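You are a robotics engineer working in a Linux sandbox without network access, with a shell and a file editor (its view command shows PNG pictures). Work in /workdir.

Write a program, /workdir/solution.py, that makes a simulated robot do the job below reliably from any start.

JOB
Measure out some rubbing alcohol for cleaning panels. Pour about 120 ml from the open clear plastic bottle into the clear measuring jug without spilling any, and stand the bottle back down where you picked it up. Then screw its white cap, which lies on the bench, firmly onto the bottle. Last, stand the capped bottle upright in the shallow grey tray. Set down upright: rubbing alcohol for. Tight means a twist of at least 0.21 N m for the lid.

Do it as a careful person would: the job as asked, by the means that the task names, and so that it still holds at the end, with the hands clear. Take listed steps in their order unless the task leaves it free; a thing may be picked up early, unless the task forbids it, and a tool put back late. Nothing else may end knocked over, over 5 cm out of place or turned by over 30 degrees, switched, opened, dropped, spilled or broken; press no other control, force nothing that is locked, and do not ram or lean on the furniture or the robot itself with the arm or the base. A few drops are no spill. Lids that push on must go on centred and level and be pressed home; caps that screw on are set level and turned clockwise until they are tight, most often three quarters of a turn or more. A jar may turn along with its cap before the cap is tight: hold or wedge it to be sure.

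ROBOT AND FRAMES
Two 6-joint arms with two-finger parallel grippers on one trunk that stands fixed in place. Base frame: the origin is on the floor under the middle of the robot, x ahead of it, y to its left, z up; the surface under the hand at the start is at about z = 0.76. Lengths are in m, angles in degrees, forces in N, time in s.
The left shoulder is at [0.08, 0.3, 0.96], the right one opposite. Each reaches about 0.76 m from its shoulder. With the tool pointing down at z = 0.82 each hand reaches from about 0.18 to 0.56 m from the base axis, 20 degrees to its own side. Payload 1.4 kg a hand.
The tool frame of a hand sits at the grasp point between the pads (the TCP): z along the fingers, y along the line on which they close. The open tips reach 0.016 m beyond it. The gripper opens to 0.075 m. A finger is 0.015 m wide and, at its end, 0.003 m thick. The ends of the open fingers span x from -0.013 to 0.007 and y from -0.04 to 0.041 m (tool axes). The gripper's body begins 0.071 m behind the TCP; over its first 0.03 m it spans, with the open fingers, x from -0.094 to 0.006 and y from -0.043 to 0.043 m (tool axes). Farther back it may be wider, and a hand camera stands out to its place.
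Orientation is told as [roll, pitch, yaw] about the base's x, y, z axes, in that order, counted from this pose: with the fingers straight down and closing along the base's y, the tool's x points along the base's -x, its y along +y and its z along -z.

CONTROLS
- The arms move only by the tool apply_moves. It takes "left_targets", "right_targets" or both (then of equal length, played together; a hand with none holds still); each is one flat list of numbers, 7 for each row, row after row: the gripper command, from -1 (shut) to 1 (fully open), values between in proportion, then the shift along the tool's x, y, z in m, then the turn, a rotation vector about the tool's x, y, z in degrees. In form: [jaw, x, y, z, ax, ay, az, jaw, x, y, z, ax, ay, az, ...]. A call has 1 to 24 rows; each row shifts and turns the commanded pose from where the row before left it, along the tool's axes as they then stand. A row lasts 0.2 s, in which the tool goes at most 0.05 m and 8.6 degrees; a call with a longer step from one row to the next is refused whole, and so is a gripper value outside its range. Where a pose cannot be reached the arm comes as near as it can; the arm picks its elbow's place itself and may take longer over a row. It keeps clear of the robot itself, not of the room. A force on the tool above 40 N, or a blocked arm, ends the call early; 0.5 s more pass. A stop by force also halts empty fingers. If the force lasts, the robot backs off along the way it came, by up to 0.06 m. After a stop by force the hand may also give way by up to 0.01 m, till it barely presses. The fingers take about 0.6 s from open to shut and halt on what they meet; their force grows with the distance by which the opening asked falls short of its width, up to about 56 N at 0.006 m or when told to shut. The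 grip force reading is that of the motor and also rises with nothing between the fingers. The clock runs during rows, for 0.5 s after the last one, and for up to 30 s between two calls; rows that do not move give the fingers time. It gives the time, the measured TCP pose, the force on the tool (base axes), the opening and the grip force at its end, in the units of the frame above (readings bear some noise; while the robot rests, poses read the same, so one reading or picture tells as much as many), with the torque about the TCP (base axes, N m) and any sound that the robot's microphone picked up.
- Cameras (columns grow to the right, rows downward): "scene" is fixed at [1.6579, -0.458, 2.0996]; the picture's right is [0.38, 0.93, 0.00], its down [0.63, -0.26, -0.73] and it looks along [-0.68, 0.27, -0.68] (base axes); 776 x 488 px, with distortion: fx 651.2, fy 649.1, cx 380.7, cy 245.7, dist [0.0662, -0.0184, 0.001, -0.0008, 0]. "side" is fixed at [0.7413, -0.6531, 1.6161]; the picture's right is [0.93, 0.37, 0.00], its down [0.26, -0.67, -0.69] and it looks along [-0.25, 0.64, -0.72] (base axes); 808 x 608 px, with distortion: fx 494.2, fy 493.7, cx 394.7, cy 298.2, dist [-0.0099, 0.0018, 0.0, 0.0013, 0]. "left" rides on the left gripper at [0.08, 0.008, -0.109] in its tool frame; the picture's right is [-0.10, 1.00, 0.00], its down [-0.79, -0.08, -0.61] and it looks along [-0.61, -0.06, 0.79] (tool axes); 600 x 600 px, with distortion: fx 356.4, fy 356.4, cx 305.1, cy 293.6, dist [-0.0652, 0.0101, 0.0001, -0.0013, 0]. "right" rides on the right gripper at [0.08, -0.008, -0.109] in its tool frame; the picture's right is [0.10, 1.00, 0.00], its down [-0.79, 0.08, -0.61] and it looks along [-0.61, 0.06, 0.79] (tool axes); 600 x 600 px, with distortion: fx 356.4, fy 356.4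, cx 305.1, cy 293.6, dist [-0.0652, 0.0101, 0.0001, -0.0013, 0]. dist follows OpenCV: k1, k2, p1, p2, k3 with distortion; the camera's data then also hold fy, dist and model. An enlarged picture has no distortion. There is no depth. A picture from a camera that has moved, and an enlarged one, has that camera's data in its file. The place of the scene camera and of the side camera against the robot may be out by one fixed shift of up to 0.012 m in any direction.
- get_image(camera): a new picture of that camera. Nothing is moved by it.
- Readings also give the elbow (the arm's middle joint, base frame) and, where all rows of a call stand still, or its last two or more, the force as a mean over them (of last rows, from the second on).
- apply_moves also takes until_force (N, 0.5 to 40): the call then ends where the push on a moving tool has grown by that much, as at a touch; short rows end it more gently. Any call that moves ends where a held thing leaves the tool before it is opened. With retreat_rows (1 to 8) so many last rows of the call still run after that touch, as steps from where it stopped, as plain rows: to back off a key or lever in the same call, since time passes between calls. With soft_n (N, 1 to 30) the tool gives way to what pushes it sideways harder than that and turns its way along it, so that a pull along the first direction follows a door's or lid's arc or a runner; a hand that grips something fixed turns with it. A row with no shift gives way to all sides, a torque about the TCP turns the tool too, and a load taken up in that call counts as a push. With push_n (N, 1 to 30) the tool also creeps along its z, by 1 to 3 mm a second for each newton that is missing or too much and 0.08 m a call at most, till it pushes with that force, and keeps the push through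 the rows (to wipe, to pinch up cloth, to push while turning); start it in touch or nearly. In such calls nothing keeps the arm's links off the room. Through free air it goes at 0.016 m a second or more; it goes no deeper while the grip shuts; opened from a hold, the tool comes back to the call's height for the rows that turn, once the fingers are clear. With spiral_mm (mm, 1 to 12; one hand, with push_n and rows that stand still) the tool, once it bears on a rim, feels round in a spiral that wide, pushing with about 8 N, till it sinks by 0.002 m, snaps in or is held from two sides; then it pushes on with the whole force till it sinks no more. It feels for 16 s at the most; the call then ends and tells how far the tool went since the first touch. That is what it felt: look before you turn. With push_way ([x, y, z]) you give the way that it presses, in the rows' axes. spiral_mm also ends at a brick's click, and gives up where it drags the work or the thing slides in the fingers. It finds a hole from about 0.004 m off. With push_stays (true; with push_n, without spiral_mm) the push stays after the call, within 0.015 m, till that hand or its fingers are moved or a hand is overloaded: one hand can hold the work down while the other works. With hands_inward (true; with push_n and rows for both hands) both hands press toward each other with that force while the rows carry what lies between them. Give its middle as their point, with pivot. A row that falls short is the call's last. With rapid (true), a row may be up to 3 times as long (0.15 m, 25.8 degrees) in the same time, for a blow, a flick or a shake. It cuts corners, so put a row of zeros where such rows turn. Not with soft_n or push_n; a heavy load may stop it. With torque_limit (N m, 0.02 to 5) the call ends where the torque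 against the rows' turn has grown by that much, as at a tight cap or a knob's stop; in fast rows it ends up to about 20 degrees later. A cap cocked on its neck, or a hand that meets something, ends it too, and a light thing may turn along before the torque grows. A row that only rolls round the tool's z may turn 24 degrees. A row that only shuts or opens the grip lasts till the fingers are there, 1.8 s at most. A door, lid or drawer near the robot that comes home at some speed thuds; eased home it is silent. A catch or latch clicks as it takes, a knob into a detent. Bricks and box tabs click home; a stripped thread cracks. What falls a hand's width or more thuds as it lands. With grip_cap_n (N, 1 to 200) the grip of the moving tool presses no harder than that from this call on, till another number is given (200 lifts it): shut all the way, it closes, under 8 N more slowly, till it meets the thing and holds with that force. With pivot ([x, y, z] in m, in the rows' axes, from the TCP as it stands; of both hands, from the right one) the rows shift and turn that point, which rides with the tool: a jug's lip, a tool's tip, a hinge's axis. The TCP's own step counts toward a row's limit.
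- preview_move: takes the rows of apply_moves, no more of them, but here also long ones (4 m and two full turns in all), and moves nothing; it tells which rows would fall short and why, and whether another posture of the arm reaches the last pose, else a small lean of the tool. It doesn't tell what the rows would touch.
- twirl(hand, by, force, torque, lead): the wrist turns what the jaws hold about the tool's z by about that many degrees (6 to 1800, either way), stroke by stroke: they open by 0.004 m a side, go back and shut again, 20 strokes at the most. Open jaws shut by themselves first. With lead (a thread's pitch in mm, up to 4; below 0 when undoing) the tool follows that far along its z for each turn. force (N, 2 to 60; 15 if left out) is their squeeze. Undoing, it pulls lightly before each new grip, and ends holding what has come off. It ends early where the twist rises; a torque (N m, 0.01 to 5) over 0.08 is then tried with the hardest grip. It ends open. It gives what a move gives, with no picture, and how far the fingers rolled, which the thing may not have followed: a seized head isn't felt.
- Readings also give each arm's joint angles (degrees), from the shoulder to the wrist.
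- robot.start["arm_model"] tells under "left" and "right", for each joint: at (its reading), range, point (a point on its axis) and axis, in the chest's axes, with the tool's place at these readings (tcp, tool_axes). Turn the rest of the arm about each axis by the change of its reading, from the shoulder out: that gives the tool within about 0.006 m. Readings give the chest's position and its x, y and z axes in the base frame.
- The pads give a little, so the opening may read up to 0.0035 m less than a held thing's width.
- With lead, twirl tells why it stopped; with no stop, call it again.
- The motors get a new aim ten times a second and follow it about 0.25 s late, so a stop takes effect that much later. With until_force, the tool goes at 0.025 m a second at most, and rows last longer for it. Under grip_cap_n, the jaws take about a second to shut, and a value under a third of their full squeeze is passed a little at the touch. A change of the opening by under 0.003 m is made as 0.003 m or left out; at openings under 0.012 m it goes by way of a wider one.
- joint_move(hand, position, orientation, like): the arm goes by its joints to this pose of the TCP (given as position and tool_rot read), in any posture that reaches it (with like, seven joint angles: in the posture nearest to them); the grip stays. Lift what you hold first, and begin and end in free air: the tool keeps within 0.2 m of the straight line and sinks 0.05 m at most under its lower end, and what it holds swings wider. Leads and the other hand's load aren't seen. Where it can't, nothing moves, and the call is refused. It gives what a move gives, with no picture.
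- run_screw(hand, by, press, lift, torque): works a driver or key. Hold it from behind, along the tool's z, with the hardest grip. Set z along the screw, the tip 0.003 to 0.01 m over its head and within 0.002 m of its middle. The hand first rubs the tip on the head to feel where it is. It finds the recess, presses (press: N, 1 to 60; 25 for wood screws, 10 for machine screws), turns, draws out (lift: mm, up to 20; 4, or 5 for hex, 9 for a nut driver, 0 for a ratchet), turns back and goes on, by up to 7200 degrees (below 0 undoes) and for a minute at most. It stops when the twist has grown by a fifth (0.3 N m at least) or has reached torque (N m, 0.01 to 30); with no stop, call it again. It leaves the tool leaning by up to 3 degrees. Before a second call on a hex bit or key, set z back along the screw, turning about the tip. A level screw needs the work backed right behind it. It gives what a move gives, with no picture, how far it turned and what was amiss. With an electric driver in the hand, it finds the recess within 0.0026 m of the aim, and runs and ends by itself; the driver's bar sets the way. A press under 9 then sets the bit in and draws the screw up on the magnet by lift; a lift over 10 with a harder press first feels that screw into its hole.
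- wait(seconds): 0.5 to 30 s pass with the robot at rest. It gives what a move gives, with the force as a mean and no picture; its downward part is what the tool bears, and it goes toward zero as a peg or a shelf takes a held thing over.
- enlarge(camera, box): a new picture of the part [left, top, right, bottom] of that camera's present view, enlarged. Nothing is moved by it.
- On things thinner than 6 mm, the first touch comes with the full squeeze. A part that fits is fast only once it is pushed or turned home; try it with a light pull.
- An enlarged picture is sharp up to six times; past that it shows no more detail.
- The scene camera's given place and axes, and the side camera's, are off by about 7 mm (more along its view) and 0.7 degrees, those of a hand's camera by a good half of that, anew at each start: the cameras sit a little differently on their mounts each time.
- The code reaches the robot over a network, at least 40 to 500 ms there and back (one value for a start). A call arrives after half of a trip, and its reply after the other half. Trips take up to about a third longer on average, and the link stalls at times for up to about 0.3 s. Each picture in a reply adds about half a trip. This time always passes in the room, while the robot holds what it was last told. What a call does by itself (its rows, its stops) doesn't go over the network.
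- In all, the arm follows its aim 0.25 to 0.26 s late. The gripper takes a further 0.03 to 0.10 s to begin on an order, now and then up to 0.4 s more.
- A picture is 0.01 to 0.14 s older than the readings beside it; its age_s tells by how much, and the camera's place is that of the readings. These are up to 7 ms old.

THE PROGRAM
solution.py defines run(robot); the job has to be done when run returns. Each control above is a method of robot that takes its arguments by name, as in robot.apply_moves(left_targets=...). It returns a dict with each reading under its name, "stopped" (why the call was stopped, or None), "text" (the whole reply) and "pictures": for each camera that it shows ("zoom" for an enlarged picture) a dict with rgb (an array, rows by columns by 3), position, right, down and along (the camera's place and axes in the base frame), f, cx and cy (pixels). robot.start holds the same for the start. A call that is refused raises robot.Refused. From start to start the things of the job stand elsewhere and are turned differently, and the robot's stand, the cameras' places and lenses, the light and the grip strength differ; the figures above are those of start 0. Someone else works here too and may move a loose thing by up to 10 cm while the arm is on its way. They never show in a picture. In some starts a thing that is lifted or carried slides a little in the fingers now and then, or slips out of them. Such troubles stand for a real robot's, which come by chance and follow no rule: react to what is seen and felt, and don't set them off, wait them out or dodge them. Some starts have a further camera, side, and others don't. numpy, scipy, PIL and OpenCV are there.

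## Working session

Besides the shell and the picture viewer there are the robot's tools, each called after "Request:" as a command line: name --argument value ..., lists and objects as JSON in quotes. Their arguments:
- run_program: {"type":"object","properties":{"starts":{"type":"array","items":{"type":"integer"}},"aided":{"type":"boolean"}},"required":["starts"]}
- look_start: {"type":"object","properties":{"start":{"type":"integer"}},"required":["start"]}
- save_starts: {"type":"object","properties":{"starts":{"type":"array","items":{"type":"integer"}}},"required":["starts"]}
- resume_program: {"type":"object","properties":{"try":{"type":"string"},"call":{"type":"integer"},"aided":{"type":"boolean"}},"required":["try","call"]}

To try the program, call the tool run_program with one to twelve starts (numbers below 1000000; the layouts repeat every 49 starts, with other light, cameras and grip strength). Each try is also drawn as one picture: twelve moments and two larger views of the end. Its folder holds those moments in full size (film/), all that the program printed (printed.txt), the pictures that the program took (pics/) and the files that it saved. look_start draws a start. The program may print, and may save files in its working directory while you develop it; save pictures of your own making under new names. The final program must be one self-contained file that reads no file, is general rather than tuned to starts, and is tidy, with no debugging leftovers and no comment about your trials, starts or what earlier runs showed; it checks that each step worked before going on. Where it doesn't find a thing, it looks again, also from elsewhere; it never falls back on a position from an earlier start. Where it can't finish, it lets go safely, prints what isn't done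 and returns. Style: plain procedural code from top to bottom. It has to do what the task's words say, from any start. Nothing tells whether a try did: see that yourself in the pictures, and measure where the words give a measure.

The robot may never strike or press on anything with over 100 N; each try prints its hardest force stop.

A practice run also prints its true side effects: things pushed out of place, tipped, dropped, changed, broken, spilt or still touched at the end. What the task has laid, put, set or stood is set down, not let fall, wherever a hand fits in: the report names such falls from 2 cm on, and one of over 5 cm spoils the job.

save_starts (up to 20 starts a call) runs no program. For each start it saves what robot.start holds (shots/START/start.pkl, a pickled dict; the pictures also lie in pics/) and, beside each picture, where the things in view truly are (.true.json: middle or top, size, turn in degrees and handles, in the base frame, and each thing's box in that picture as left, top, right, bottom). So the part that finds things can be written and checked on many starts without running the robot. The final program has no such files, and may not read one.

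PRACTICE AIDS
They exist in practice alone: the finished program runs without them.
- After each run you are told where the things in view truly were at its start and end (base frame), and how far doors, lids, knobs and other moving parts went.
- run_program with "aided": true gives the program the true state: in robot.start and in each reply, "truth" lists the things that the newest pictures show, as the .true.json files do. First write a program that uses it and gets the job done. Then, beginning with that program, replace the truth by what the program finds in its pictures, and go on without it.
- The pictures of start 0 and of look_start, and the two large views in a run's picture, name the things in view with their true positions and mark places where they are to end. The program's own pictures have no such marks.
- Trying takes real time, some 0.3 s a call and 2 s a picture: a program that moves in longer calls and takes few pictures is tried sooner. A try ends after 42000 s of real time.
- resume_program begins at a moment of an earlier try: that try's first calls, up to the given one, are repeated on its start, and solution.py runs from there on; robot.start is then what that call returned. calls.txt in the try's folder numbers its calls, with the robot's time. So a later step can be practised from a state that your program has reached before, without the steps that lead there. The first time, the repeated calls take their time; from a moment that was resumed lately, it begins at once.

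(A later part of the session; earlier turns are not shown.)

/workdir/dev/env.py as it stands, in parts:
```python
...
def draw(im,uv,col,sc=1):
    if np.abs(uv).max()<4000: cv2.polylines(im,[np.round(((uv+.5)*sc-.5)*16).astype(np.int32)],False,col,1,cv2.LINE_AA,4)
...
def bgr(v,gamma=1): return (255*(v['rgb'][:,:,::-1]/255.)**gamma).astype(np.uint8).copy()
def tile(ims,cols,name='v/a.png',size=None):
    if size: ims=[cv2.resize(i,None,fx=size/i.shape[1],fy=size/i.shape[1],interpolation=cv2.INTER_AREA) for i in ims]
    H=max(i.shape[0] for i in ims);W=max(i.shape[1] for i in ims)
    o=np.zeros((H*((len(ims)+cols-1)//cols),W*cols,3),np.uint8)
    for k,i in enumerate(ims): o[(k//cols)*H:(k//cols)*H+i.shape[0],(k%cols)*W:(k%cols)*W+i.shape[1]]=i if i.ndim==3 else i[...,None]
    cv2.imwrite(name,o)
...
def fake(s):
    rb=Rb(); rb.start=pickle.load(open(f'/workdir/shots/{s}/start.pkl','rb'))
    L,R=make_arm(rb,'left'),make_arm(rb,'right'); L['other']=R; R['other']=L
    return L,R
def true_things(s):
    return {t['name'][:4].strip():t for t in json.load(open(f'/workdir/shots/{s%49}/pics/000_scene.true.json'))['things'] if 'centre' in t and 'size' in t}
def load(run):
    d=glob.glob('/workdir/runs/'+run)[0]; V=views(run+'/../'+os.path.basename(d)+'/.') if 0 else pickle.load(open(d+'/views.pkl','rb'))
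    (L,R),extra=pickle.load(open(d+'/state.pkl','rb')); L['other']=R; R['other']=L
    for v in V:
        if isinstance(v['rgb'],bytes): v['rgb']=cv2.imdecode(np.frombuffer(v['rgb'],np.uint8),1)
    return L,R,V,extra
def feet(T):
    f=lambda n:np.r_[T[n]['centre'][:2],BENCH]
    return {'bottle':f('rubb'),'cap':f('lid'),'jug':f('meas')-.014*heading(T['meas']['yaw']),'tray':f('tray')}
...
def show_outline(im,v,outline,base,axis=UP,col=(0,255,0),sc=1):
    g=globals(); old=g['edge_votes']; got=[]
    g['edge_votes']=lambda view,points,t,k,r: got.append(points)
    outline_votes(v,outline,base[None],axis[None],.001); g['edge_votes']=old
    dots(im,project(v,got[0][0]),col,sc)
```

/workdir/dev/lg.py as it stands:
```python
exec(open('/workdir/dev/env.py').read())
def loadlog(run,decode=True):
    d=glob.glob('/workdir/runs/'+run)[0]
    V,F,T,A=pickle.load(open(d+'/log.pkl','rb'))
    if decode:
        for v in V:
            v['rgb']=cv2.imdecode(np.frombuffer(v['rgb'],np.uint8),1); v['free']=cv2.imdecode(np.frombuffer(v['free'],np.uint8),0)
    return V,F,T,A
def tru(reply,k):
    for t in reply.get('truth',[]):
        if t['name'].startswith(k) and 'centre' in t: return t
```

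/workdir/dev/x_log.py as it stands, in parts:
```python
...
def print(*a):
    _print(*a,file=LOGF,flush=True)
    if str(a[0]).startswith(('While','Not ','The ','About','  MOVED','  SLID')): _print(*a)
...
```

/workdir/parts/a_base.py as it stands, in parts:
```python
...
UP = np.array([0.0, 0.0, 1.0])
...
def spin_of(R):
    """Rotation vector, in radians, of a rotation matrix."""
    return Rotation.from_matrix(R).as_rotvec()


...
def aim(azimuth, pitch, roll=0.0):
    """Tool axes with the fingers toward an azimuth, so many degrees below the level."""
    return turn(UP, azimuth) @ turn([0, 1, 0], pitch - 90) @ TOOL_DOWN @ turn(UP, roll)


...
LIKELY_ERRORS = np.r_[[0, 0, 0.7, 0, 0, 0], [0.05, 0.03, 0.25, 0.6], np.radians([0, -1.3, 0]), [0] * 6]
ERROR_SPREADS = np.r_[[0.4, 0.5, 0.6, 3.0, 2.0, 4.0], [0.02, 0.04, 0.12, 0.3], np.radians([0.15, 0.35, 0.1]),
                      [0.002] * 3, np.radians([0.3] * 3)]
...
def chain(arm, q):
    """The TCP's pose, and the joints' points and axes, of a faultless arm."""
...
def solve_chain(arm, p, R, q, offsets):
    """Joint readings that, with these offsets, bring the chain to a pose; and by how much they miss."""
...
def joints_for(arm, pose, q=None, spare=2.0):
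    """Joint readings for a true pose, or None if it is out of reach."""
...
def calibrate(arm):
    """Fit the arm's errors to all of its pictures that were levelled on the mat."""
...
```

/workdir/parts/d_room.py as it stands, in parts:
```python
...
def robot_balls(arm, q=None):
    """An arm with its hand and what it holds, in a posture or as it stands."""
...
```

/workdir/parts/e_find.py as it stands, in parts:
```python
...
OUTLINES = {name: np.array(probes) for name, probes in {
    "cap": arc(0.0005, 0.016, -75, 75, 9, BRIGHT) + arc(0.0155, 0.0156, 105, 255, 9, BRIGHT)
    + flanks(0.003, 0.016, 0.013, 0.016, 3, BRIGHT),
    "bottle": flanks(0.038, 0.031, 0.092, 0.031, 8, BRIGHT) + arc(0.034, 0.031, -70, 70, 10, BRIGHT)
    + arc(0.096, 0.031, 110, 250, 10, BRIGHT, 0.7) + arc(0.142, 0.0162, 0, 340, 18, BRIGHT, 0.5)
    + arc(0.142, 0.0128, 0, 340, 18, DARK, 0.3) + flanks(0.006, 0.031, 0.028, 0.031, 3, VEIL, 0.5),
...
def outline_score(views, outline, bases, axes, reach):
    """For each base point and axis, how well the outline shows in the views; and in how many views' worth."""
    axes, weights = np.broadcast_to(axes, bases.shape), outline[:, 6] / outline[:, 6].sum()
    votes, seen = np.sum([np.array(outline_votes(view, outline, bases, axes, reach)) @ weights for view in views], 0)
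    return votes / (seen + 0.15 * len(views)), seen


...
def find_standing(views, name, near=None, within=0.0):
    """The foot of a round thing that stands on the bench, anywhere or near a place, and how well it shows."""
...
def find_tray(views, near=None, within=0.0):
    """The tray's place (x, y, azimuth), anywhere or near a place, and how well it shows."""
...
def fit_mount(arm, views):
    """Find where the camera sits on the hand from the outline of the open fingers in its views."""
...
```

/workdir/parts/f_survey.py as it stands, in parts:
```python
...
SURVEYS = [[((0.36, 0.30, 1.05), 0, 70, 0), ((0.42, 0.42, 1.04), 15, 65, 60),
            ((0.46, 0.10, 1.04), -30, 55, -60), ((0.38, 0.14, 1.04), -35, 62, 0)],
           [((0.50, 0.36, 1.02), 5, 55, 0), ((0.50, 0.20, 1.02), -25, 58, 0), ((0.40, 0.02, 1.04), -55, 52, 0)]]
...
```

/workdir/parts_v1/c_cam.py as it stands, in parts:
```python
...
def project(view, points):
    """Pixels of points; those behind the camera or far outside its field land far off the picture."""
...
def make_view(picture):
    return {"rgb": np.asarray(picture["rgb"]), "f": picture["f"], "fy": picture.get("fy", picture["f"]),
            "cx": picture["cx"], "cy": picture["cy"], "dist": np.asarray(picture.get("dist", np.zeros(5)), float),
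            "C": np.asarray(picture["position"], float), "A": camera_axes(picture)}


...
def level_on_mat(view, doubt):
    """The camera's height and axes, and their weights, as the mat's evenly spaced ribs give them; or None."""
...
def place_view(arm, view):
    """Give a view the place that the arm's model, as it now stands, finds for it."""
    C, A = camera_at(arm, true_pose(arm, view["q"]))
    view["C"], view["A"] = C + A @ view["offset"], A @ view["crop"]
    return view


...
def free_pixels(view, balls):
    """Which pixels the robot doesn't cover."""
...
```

```bash
cd /workdir && cat > /tmp/a.py <<'E'
exec(open('/workdir/dev/lg.py').read())
V,F,T,A=loadlog('019_start109',False)
j=json.load(open('runs/019_start109/pics/000_scene.json')); print(j)
im=cv2.imread('runs/019_start109/film/10_425s.png'); print(im.shape)
crop=cv2.resize(im[130:330,200:440],None,fx=5,fy=5,interpolation=cv2.INTER_CUBIC)
cv2.imwrite('v/a.png',(255*(crop/255.)**.6).astype(np.uint8))
E
python3 /tmp/a.py
```

```text
{'position': [0.9363, 0.3386, 1.7923], 'right': [-0.6083, 0.7937, 0.0], 'down': [0.6614, 0.507, -0.5527], 'along': [-0.4387, -0.3362, -0.8334], 'f': 651.2, 'cx': 380.7, 'cy': 245.7, 'fy': 649.1, 'dist': [0.0662, -0.0184, 0.001, -0.0008, 0], 'model': 'radial', 'age_s': 0.117}
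(400, 640, 3)
```

View /workdir/v/a.png

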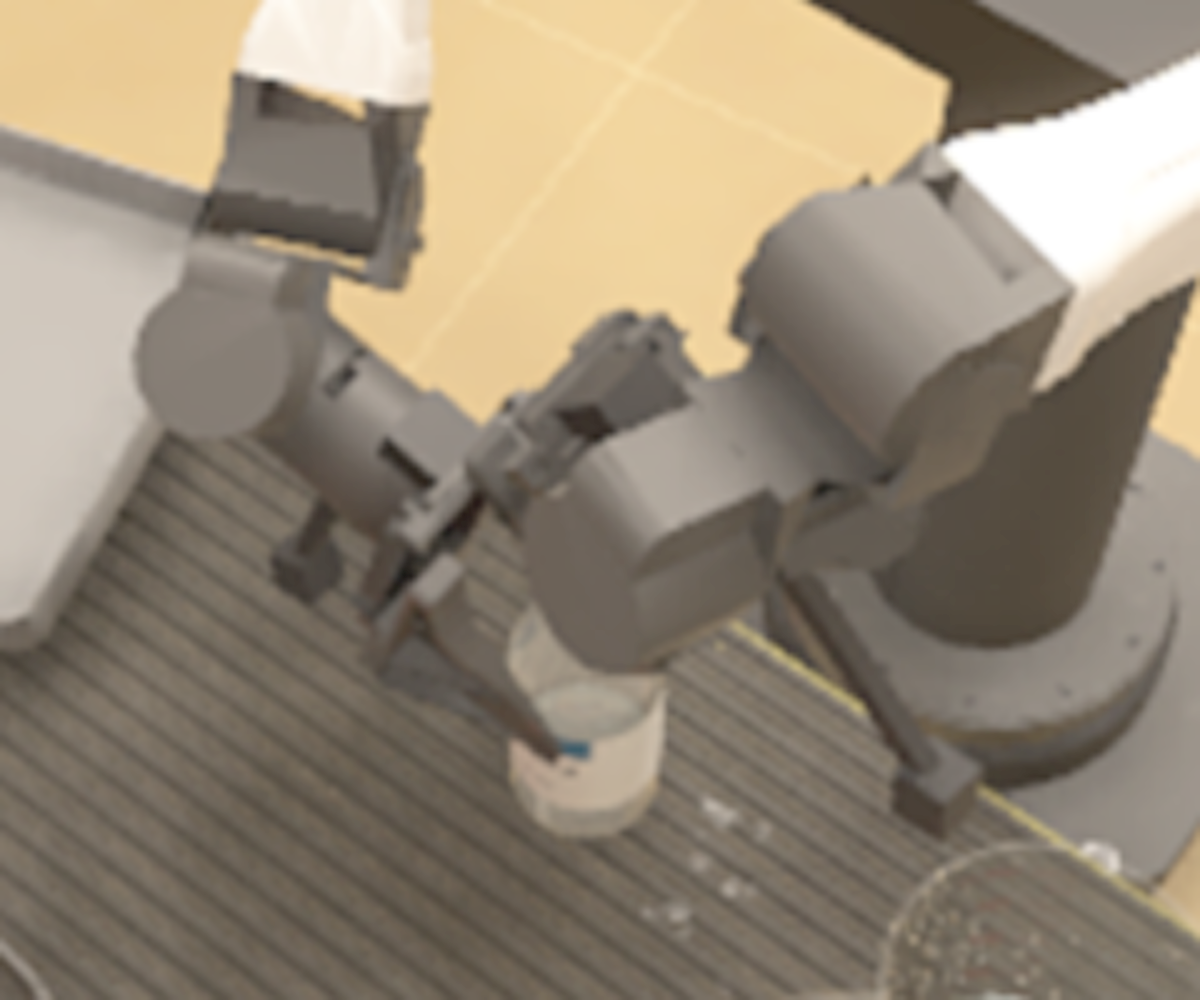

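```bash
cd /workdir && for s in 113 116 105 117; do echo == $s; grep -E "While|sc 0\.(0|1)|sc -|MOVED|STOP|plan_cap" runs/019_start$s/log.txt | cut -c1-170 | head -22; done
```

```text
== 113
  fit 13 near bottle see_near<check_held<pour 123.9 d [ 4.9 -1.9 -6. ] lean 2.5 sc 0.13
plan_capping l t 369.9 (3136) left first True [0.4905 0.06   0.76  ] az 90 R[0.528 0.072 0.839]/0/19 gap 0.075 0.1
  fit 43 near bottle see_near<see_standing<take_hold<screw_cap 492.9 d [-0.9 -5.3 -3.1] lean 0.0 sc 0.09
While screwing the cap on: the bottle does not stand where the hand expects it.
  MOVED 517.5 rub [5. 4. 1.] 4 ['command', 'set_jaw', 'let_go', 'set_down', 'regroup']
  MOVED 520.4 rub [-5. -3. -1.] 0 ['command', 'play', 'back_out', 'let_go', 'set_down']
plan_capping l t 525.7 (3456) right first False [0.4256 0.1    0.76  ] az -80 R[0.49  0.061 0.839]/0/20 gap 0.0545 0.0
  fit 53 near cap see_near<see_standing<take_hold<pick_up 602.4 d [-2.3 41.3  0.8] lean 0.0 sc 0.05
While screwing the cap on: the cap does not stand where the hand expects it.
plan_capping l t 616.9 (3618) right first False [0.4221 0.0995 0.76  ] az -80 R[0.424 0.101 0.839]/0/38 gap 0.0745 0.0
  fit 55 near cap see_near<see_standing<take_hold<pick_up 648.9 d [-3.1 42.5  1.8] lean 0.0 sc 0.04
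While screwing the cap on: the cap does not stand where the hand expects it.
plan_capping l t 662.5 (3693) right first False [0.4221 0.0995 0.76  ] az -80 R[0.424 0.101 0.839]/0/38 gap 0.0745 0.0
  fit 57 near cap see_near<see_standing<take_hold<pick_up 692.0 d [-3.6 40.6  1.2] lean 0.0 sc 0.04
While screwing the cap on: the cap does not stand where the hand expects it.
plan_capping l t 705.7 (3767) right first False [0.4221 0.0995 0.76  ] az -80 R[0.424 0.101 0.839]/0/38 gap 0.0745 0.0
  fit 59 near cap see_near<see_standing<take_hold<pick_up 735.8 d [-3.1 43.6  1.4] lean 0.0 sc 0.04
While screwing the cap on: the cap does not stand where the hand expects it.
plan_capping l t 749.3 (3836) right first False [0.4221 0.0995 0.76  ] az -80 R[0.424 0.101 0.839]/0/38 gap 0.0745 0.0
  fit 61 near cap see_near<see_standing<take_hold<pick_up 779.5 d [-4.  45.5 -0.5] lean 0.0 sc 0.04
While screwing the cap on: the cap does not stand where the hand expects it.
plan_capping l t 793.5 (3908) right first False [0.4221 0.0995 0.76  ] az -80 R[0.424 0.101 0.839]/0/38 gap 0.0745 0.0
== 116
plan_capping l t 260.7 (2376) right first False [ 0.367 -0.1    0.76 ] az -70 R[ 0.461 -0.06   0.839]/0/2 gap 0.075 0.0
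  fit 45 neck see_cap<tighten<screw_cap 495.6 d [-0.5 -0.   4.3] lean 0.0 sc 0.17
  fit 46 neck see_cap<tighten<screw_cap 514.0 d [-0.4 -0.2  4.8] lean 0.0 sc 0.15
  fit 47 neck see_cap<tighten<screw_cap 529.6 d [-0.3 -0.1  5.6] lean 0.0 sc 0.17
  fit 48 neck see_cap<tighten<screw_cap 546.1 d [-0.1  0.2  6.7] lean 0.0 sc 0.14
  fit 49 neck see_cap<tighten<screw_cap 562.0 d [-0.4 -0.2  6.5] lean 0.0 sc 0.15
  STOP 572.2 ['command', 'play', 'follow', 'swivel'] stopped in row 6 (right hand): the torque grew by the amount asked; the commanded pose is now the measured one
  fit 50 neck see_cap<tighten<screw_cap 576.3 d [-0.4 -0.1  6.5] lean 0.0 sc 0.16
  STOP 587.2 ['command', 'play', 'follow', 'swivel'] stopped in row 3 (right hand): the torque grew by the amount asked; the commanded pose is now the measured one
  fit 51 neck see_cap<tighten<screw_cap 591.5 d [-0.3 -0.3  6.6] lean 0.0 sc 0.18
  fit 52 near bottle see_near<see_standing<let_go<screw_cap 604.9 d [-2.5 14.4 -3.5] lean 0.0 sc 0.09
While screwing the cap on: the bottle does not stand where the hand expects it.
plan_capping l t 622.1 (3555) left first False [ 0.3656 -0.1     0.76  ] az 90 R[ 0.362 -0.099  0.839]/0/12 L[ 0.362 -0.099  0.914]/0/-1 gap 0.0748 0.1
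  MOVED 657.2 mea [63. 47.  9.] 12 ['command', 'play', 'follow', 'move', 'take_hold']
  STOP 660.3 ['command', 'play', 'follow', 'move'] stopped in row 10 (right hand): the force on the tool passed its limit at 40 N (the readings are from after the stop); 
  MOVED 660.3 mea [10. 34. -2.] 9 ['command', 'play', 'follow', 'move', 'settle']
While screwing the cap on: stopped in row 10 (right hand): the force on the tool passed its limit at 40 N (the readings are from after the stop); the commanded pose is no
While screwing the cap on: the left hand cannot back out.
While screwing the cap on: the left hand cannot back out.
While screwing the cap on: the left hand cannot back out.
While screwing the cap on: the left hand cannot back out.
While screwing the cap on: the left hand cannot back out.
== 105
While pouring 120 ml into the jug: the jug is nowhere to be seen.
== 117
While pouring 120 ml into the jug: the bottle is nowhere to be seen.
While pouring 120 ml into the jug: the bottle is nowhere to be seen.
```

```bash
cd /workdir && cat > /tmp/a.py <<'E'
exec(open('/workdir/dev/lg.py').read())
ims=[]
for run,ids in (('019_start113',(43,53,13)),('019_start116',(52,51,))):
    V,F,T,A=loadlog(run)
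    for f in F:
        if f['i'] in ids and f['name']!='neck':
            v=V[f['i']]; im=bgr(v,.8); sc=im.shape[1]
            show_outline(im,v,OUTLINES[f['name']],f['foot'],f['axis'],(0,255,255)); show_outline(im,v,OUTLINES[f['name']],f['out'][0],f['out'][1],(0,255,0))
            ims.append(im[::-1,::-1])
tile(ims,3,size=500)
E
python3 /tmp/a.py; ls runs/019_start105 runs/019_start117; cat runs/019_start105/log.txt runs/019_start117/log.txt | cut -c1-150 | head -40
```

```text
runs/019_start105:
log.txt
pics
printed.txt
solution.py

runs/019_start117:
log.txt
pics
printed.txt
solution.py
  find bottle 8 [0.4305 0.1564 0.76  ] err [1. 0.] 
  find cap 8 [ 0.4319 -0.0297  0.76  ]  
  find jug 8 None  
  find tray 8 [ 0.3974 -0.274   0.76  ] err [ 1. -1.] 
  find jug 14 None  
While pouring 120 ml into the jug: the jug is nowhere to be seen.
set_jaw l t 76.1 (644) 0.075 p [0.3222 0.3587 1.0805] R[0.43  0.156 0.839]/0/79 gap 0.075 0.0
back_out l t 78.3 (646)  R[0.43  0.156 0.839]/0/79 gap 0.075 0.2
set_jaw r t 81.1 (649) 0.075 p [ 0.3234 -0.3582  1.082 ] R[0.43  0.156 0.839]/0/79 gap 0.075 0.0
back_out r t 83.0 (651)  R[0.43  0.156 0.839]/0/79 gap 0.075 0.0
regroup l t 84.2 (652)  R[0.43  0.156 0.839]/0/79 gap 0.075 0.1
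  find bottle 8 None  
  find cap 8 [ 0.3767 -0.0881  0.76  ] err [-3. -8.] 
  find jug 8 [0.3824 0.1222 0.76  ] err [-1. -2.] 
  find tray 8 None  
  find bottle 14 None  
  find tray 14 None  
While pouring 120 ml into the jug: the bottle is nowhere to be seen.
set_jaw l t 118.6 (693) 0.075 p [0.3198 0.3586 1.0812] R[ 0.468 -0.277  0.839]/0/-148 L[ 0.38  -0.08   0.768]/0/-90 gap 0.075 0.1
back_out l t 121.0 (695)  R[ 0.468 -0.277  0.839]/0/-148 L[ 0.38  -0.08   0.768]/0/-90 gap 0.075 0.0
set_jaw r t 125.0 (699) 0.075 p [ 0.3213 -0.3614  1.0825] R[ 0.468 -0.277  0.839]/0/-148 L[ 0.38  -0.08   0.768]/0/-90 gap 0.075 0.1
back_out r t 127.2 (701)  R[ 0.468 -0.277  0.839]/0/-148 gap 0.075 0.2
regroup l t 128.9 (703)  R[ 0.468 -0.277  0.839]/0/-148 L[ 0.38  -0.08   0.768]/0/-90 gap 0.075 0.1
  find bottle 8 None  
  find tray 8 None  
  find bottle 14 None  
  find tray 14 None  
While pouring 120 ml into the jug: the bottle is nowhere to be seen.
set_jaw l t 244.1 (1227) 0.075 p [0.3206 0.3563 1.0814] R[ 0.468 -0.277  0.839]/0/-148 L[ 0.38  -0.08   0.768]/0/-90 gap 0.075 0.1
back_out l t 246.3 (1235)  R[ 0.468 -0.277  0.839]/0/-148 L[ 0.38  -0.08   0.768]/0/-90 gap 0.075 0.1
set_jaw r t 271.1 (1271) 0.075 p [ 0.3201 -0.3578  1.0827] R[ 0.468 -0.277  0.839]/0/-148 L[ 0.38  -0.08   0.768]/0/-90 gap 0.075 0.0
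back_out r t 288.7 (1302)  R[ 0.468 -0.277  0.839]/0/-148 gap 0.075 0.0
regroup l t 290.6 (1305)  R[ 0.468 -0.277  0.839]/0/-148 L[ 0.38  -0.08   0.768]/0/-90 gap 0.075 0.0
```

View /workdir/v/a.png

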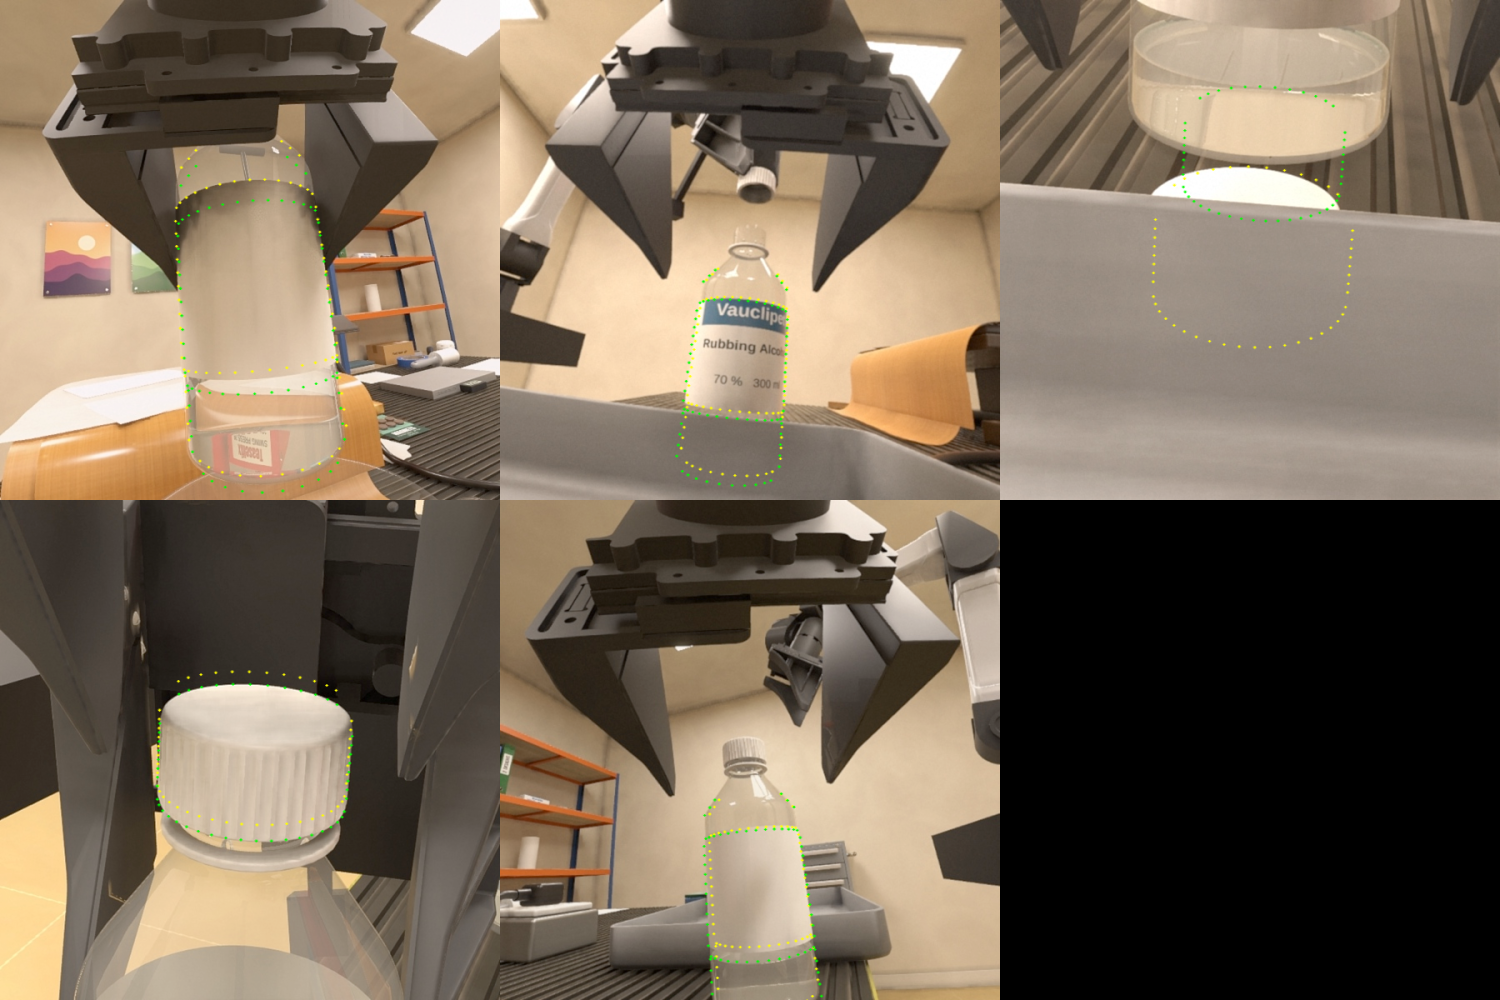

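```bash
cd /workdir && ls runs/019_start105/pics runs/019_start117/pics | tr '\n' ' '; python3 - <<'E'
exec(open('/workdir/dev/env.py').read())
ims=[]
for s in (105,117):
    fs=sorted(glob.glob(f'runs/019_start{s}/pics/*.png'))
    fs=[f for f in fs if '000_' not in f][:8]
    ims+=[cv2.imread(f)[::-1,::-1] for f in fs]
tile(ims,4,size=400)
E
```

```text
runs/019_start105/pics: 000_left.json 000_left.png 000_right.json 000_right.png 000_scene.json 000_scene.png 000_side.json 000_side.png 004_left.json 004_left.png 007_left.json 007_left.png 009_left.json 009_left.png 012_left.json 012_left.png 015_right.json 015_right.png 018_right.json 018_right.png 020_right.json 020_right.png 023_right.json 023_right.png 027_left.json 027_left.png 030_left.json 030_left.png 033_left.json 033_left.png 037_right.json 037_right.png 039_right.json 039_right.png 042_right.json 042_right.png 053_left.json 053_left.png 056_left.json 056_left.png 058_left.json 058_left.png 061_left.json 061_left.png 065_right.json 065_right.png 067_right.json 067_right.png 070_right.json 070_right.png 072_right.json 072_right.png  runs/019_start117/pics: 000_left.json 000_left.png 000_right.json 000_right.png 000_scene.json 000_scene.png 000_side.json 000_side.png 005_left.json 005_left.png 008_left.json 008_left.png 010_left.json 010_left.png 013_left.json 013_left.png 017_right.json 017_right.png 020_right.json 020_right.png 022_right.json 022_right.png 025_right.json 025_right.png 030_left.json 030_left.png 032_left.json 032_left.png 035_left.json 035_left.png 040_right.json 040_right.png 043_right.json 043_right.png 045_right.json 045_right.png 057_left.json 057_left.png 060_left.json 060_left.png 062_left.json 062_left.png 065_left.json 065_left.png 069_right.json 069_right.png 071_right.json 071_right.png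 074_right.json 074_right.png 076_right.json 076_right.png 080_left.json 080_left.png 082_left.json 082_left.png 084_left.json 084_left.png 088_right.json 088_right.png 090_right.json 090_right.png 092_right.json 092_right.png 104_left.json 104_left.png 106_left.json 106_left.png 108_left.json 108_left.png 111_left.json 111_left.png 116_right.json 116_right.png 118_right.json 118_right.png 
```

View /workdir/v/a.png

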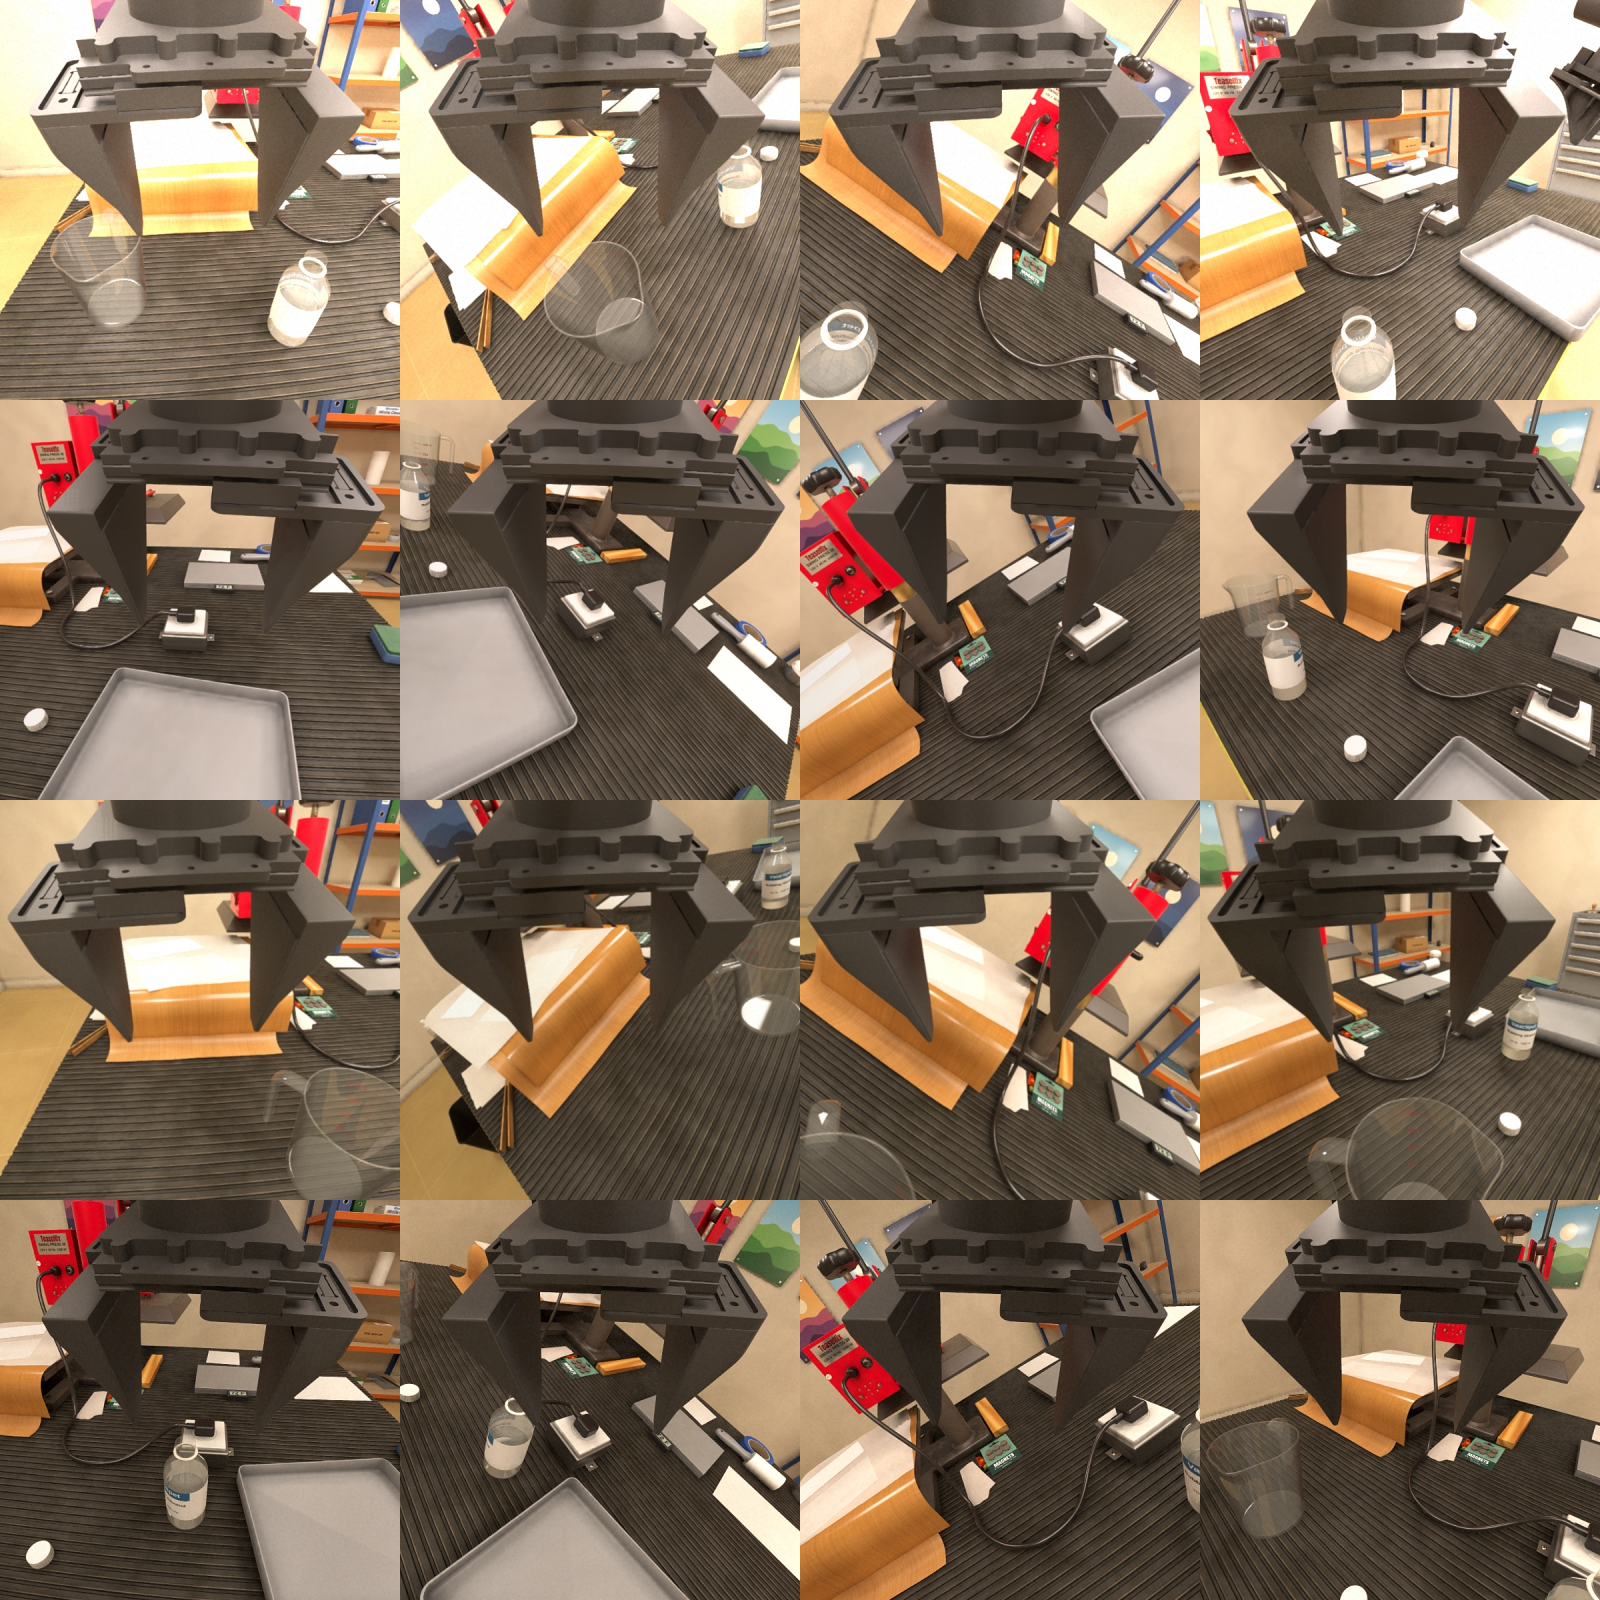

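Request:
save_starts --starts '[105,117]'

```text
shots/105: start.pkl, pics/000_scene.true.json, pics/000_right.true.json, pics/000_left.true.json, pics/000_side.true.json
shots/117: start.pkl, pics/000_scene.true.json, pics/000_right.true.json, pics/000_left.true.json, pics/000_side.true.json
```

```bash
cd /workdir
cat > /tmp/a.py <<'E'
exec(open('/workdir/dev/env.py').read())
for s in (105,117):
    L,R=fake(s); arms={'left':L,'right':R}
    fs=[f for f in sorted(glob.glob(f'runs/019_start{s}/pics/*.png')) if '000_' not in f][:8]
    views=[]
    for k,f in enumerate(fs):
        h=f.split('_')[-1][:-4]; arm=arms[h]; pic=json.load(open(f[:-3]+'json')); pic['rgb']=cv2.imread(f)[:,:,::-1]
        p,az,pi,ro=SURVEYS[0][k%4]; sd=arm['side']
        q=joints_for(arm,(np.array(p)*[1,sd,1],aim(az*sd,pi,ro*sd)))
        view=make_view(pic); shift,axes=arm['mount_read']; Rr=view['A']@axes.T
        q=solve_chain(arm,view['C']-Rr@shift,Rr,q,0)[0]; p,Rr=chain(arm,q)[:2]
        view.update(q=q,hand=h,offset=(view["C"]-p-Rr@shift)@Rr@axes,crop=(Rr@axes).T@view["A"],free=np.ones((600,600),np.uint8)); place_view(arm,view)
        lev=level_on_mat(view,10. if len(arm['levelled'])<3 else 2.)
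        print(s,h,k,'median grey %.0f'%np.median(view['rgb'].mean(2)),lev and ('dh %.1f'%((lev[0]-view['C'][2])*1000),np.degrees(spin_of(lev[1]@view['A'].T)).round(1)))
        if lev: arm['levelled'].append((q,*lev)); calibrate(arm)
        views.append(view)
    for h,arm in arms.items():
        own=[v for v in views if v['hand']==h]; fit_mount(arm,own); print(h,(LIKELY_ERRORS+arm['errors']*ERROR_SPREADS)[:6].round(1),arm['mount_shift'])
        for v in own: place_view(arm,v); v['free']=free_pixels(v,robot_balls(arm,v['q']))
    T=true_things(s); ft=feet(T)
    for n in ('bottle','cap','jug'):
        f,sc=find_standing(views,n); print(n,((f-ft[n])*1000).round(),'%.2f'%sc,[('%.2f'%outline_score([v],OUTLINES[n],ft[n][None],UP,.003)[0][0]) for v in views])
    print(find_tray(views),ft['tray'])
    pickle.dump(views,open(f'v/sv{s}.pkl','wb'))
E
python3 /tmp/a.py
```

```text
105 left 0 median grey 129 ('dh 4.5', array([-1.5,  1.3,  1.3]))
105 left 1 median grey 119 ('dh 5.2', array([-0.5,  0.7, -0. ]))
105 left 2 median grey 106 ('dh -1.5', array([ 0.1, -0. ,  0.3]))
105 left 3 median grey 119 ('dh 2.8', array([-0.3,  0.5,  0. ]))
105 right 4 median grey 86 ('dh 3.9', array([ 2. ,  0.5, -0.6]))
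105 right 5 median grey 81 ('dh 0.2', array([0.2, 0.4, 0.4]))
105 right 6 median grey 77 ('dh 1.9', array([-0. , -0.2, -0.1]))
105 right 7 median grey 76 ('dh 0.5', array([-0. ,  0.3, -0.1]))
left [ 0.1 -0.   0.7  0.9 -0.9  2. ] [ 0.0019  0.0029 -0.0035]
right [-0.  -0.   0.7  0.3 -1.6  1.1] [ 0.0031  0.0032 -0.0024]
bottle [1. 0. 0.] 0.27 ['0.31', '0.24', '0.37', '0.42', '0.00', '0.12', '0.00', '0.42']
cap [2. 0. 0.] 0.53 ['0.39', '0.52', '0.00', '0.58', '0.63', '0.55', '0.00', '0.65']
jug [3. 1. 0.] 0.21 ['0.17', '0.27', '0.00', '0.00', '0.00', '0.26', '0.00', '0.35']
(array([ 0.3972, -0.2741, 83.5959]), np.float64(0.4329925702451898)) [ 0.396 -0.273  0.76 ]
117 left 0 median grey 88 ('dh 4.6', array([-1.4, -0.3,  1.5]))
117 left 1 median grey 72 ('dh 3.2', array([-0.7,  0.9, -0.6]))
117 left 2 median grey 82 ('dh 0.6', array([ 0.7, -0.1,  0.6]))
117 left 3 median grey 81 ('dh 3.1', array([0. , 0.3, 0.1]))
117 right 4 median grey 62 ('dh 2.0', array([ 0.6,  1.5, -1.2]))
117 right 5 median grey 64 ('dh 1.4', array([-0.2,  0.1,  0. ]))
117 right 6 median grey 63 ('dh -0.4', array([-0.1, -0.1, -0.2]))
117 right 7 median grey 64 ('dh -0.1', array([-0.1,  0.1, -0.2]))
left [-0.1  0.   0.7 -0.2 -1.   1.8] [-0.0022 -0.0019 -0.0028]
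right [-0.1 -0.1  0.8  1.3 -0.1  1.4] [ 0.0047 -0.0005 -0.0059]
bottle [ -4. -10.   0.] 0.22 ['0.00', '0.07', '0.00', '0.29', '0.01', '0.24', '0.07', '0.01']
cap [-3. -8.  0.] 0.41 ['0.00', '0.40', '0.00', '0.62', '0.45', '0.33', '0.00', '0.22']
jug [-1. -2.  0.] 0.30 ['0.39', '0.35', '0.25', '0.44', '0.00', '0.32', '0.00', '0.31']
(array([ 0.4499, -0.5332, 97.8011]), np.float64(0.2951960369505754)) [ 0.448 -0.526  0.76 ]
```

```bash
cd /workdir && cat > /tmp/a.py <<'E'
exec(open('/workdir/dev/env.py').read())
views=pickle.load(open('v/sv117.pkl','rb')); L,R=fake(117)
T=true_things(117); ft=feet(T); ims=[]
corners = np.array([(-0.0493, 0.0405, -0.0285), (-0.0086, 0.0381, 0.0155), (0.005, 0.0381, 0.0155),(0.005, 0.0404, 0.0155), (0.0067, 0.0467, -0.0195), (0.0067, 0.0616, -0.0535)])
for v in (views[4],views[7]):
    im=cv2.resize(bgr(v,.55),None,fx=1.3,fy=1.3)
    for n in ('bottle','cap','jug'): show_outline(im,v,OUTLINES[n],ft[n],sc=1.3)
    w={**v,'C':R['mount_read'][0]+np.array([ 0.0047,-0.0005,-0.0059]),'A':R['mount_read'][1]}
    for sg in (1,-1): draw(im,project(w,corners*[1,sg,1]),(0,0,255),1.3)
    ims.append(im[::-1,::-1])
    for n in ('bottle','cap','jug'):
        f,sc=find_standing([v],n,ft[n],.03); print(n,((f-ft[n])*1000).round(),'%.2f'%sc)
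tile(ims,2)
print(R['robot'].start['right_position'],R['robot'].start['right_tool_rot'],R['tcp'],R['home'])
E
python3 /tmp/a.py
```

```text
bottle [ -4. -10.   0.] 0.48
cap [-4. -8.  0.] 0.66
jug [-24. -25.   0.] 0.00
bottle [  8. -14.   0.] 0.23
cap [-4. -9.  0.] 0.59
jug [-8. -7.  0.] 0.54
[0.2075, -0.6196, 0.8818] [-0.1, 0.6, -0.2] [ 0.2075 -0.6197  0.8817] [-58.81  25.42  96.1   58.69  90.6  -58.6 ]
```

View /workdir/v/a.png

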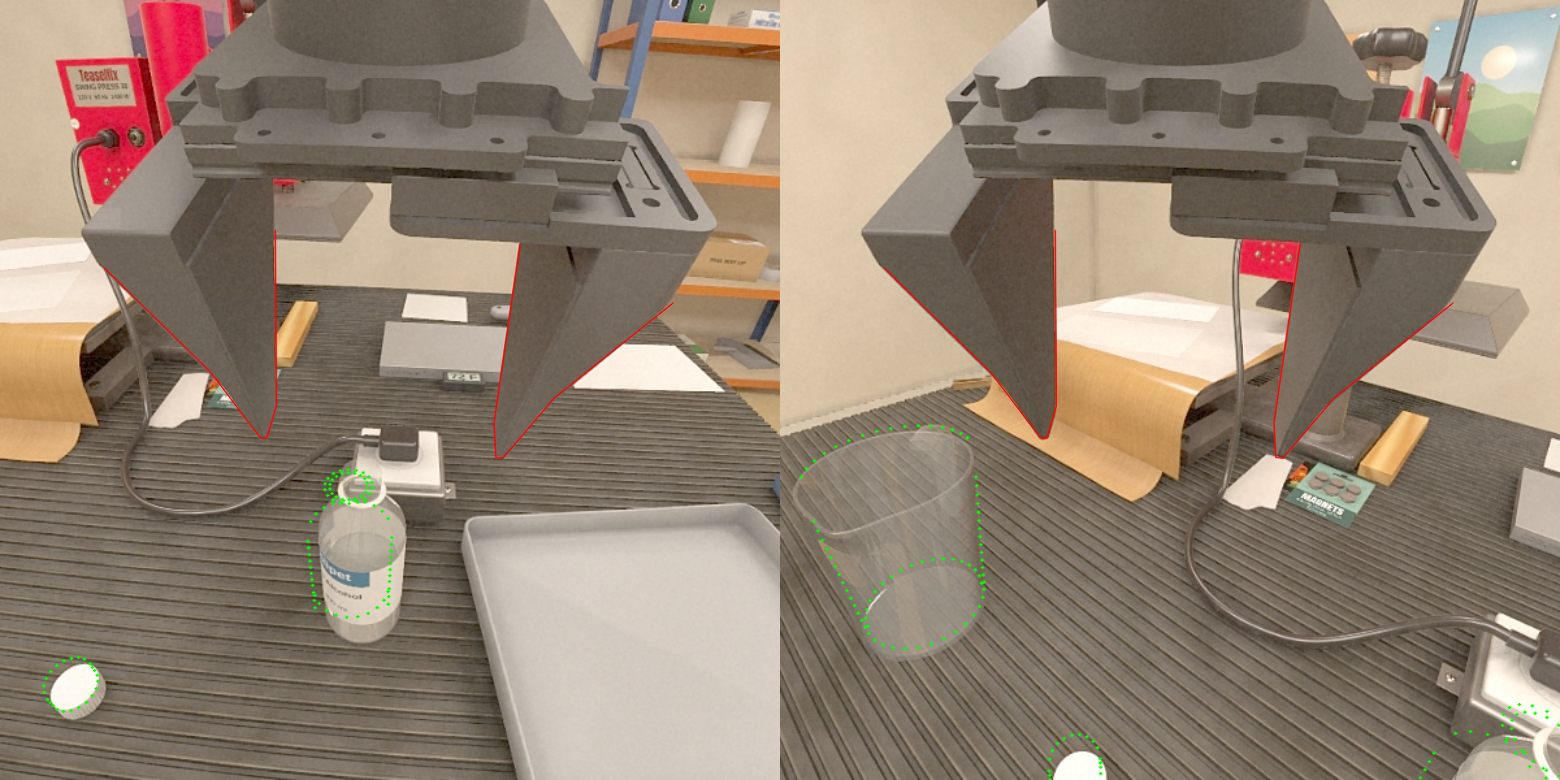

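```bash
cd /workdir && cat > /tmp/a.py <<'E'
exec(open('/workdir/dev/env.py').read())
for s in list(range(0,60))+[105,117]:
    st=pickle.load(open(f'shots/{s}/start.pkl','rb'))
    l,r=np.array(st['left_position']),np.array(st['right_position'])
    if np.linalg.norm(l-[.4,.3,.89])>.02 or np.linalg.norm(r-[.4,-.3,.89])>.02: print(s,l,r,st['left_joint angles'][0],st['right_joint angles'][0])
E
python3 /tmp/a.py; cat dev/t_cal8.py | head -50
```

```text
2 [0.3067 0.3024 0.8851] [ 0.3983 -0.2992  0.8842] -0.2 0.3
5 [0.3084 0.3024 0.8933] [ 0.3999 -0.2997  0.8855] -0.3 0.3
14 [0.3063 0.299  0.8846] [ 0.3951 -0.2973  0.8841] 0.3 0.3
17 [0.3064 0.3007 0.8848] [ 0.397  -0.3029  0.8844] 0.2 -0.2
19 [0.3976 0.2992 0.8862] [ 0.2099 -0.6188  0.8811] 0.3 -58.8
22 [0.4975 0.2958 0.8854] [ 0.3984 -0.3027  0.8845] 0.4 -0.2
29 [0.3055 0.302  0.8928] [ 0.4011 -0.3007  0.8903] -0.2 -0.2
36 [0.3072 0.3002 0.8846] [ 0.3969 -0.2994  0.8842] 0.3 0.3
38 [0.3083 0.3003 0.8851] [ 0.399  -0.297   0.8848] 0.2 0.3
39 [0.3068 0.3019 0.8814] [ 0.3965 -0.3033  0.8846] -0.2 -0.3
51 [0.3069 0.2985 0.8851] [ 0.3984 -0.2993  0.8842] 0.2 0.3
54 [0.3084 0.2995 0.8948] [ 0.4011 -0.3028  0.889 ] 0.3 -0.3
117 [0.397  0.3029 0.8854] [ 0.2075 -0.6196  0.8818] -0.3 -58.8
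__name__='x'
exec(open('/workdir/dev/t_cal7.py').read())
ERROR_SIZES=np.r_[[.4,.5,.6,3,2,4],[.02,.04,.12,.3],np.radians([.15,.35,.1]),[.002]*3,np.radians([.3]*3),[.0035]*3]
mean=np.r_[[0,0,.7,0,0,0],[.05,.03,.25,.6],np.radians([0,-1.3,0]),[0]*9]/ERROR_SIZES
for k,(arm,obs,cap) in D.items():
    x,r=fit(arm,obs,cap,.0005,False,mean); ref=[true_pose(arm,o[0]) for o in obs]; refc=[camera_at(arm,p) for p in ref]; out=str(k)
    for n,use in ((0,False),(4,False),(4,True),(8,False),(8,True)):
        if n: x,r=fit(arm,obs[:n],cap,.0005,True,mean,use)
        else: set_errors(arm,mean)
        P=[true_pose(arm,o[0]) for o in obs]
        e=np.array([np.r_[(a[0]-b[0])*1000,np.degrees(np.linalg.norm(spin_of(a[1]@b[1].T)))] for a,b in zip(P,ref)])
        ce=[]
        for p,o in zip(P,obs):
            if o[2] is not None:
                C,A=camera_at(arm,p); d=A@o[2]; ce.append(np.linalg.norm(C+d*(cap[2]-C[2])/d[2]-cap)*1000)
        out+=' | %s cap %.1f'%(np.sqrt((e**2).mean(0)).round(1),np.median(ce))
    print(out,flush=True)
```

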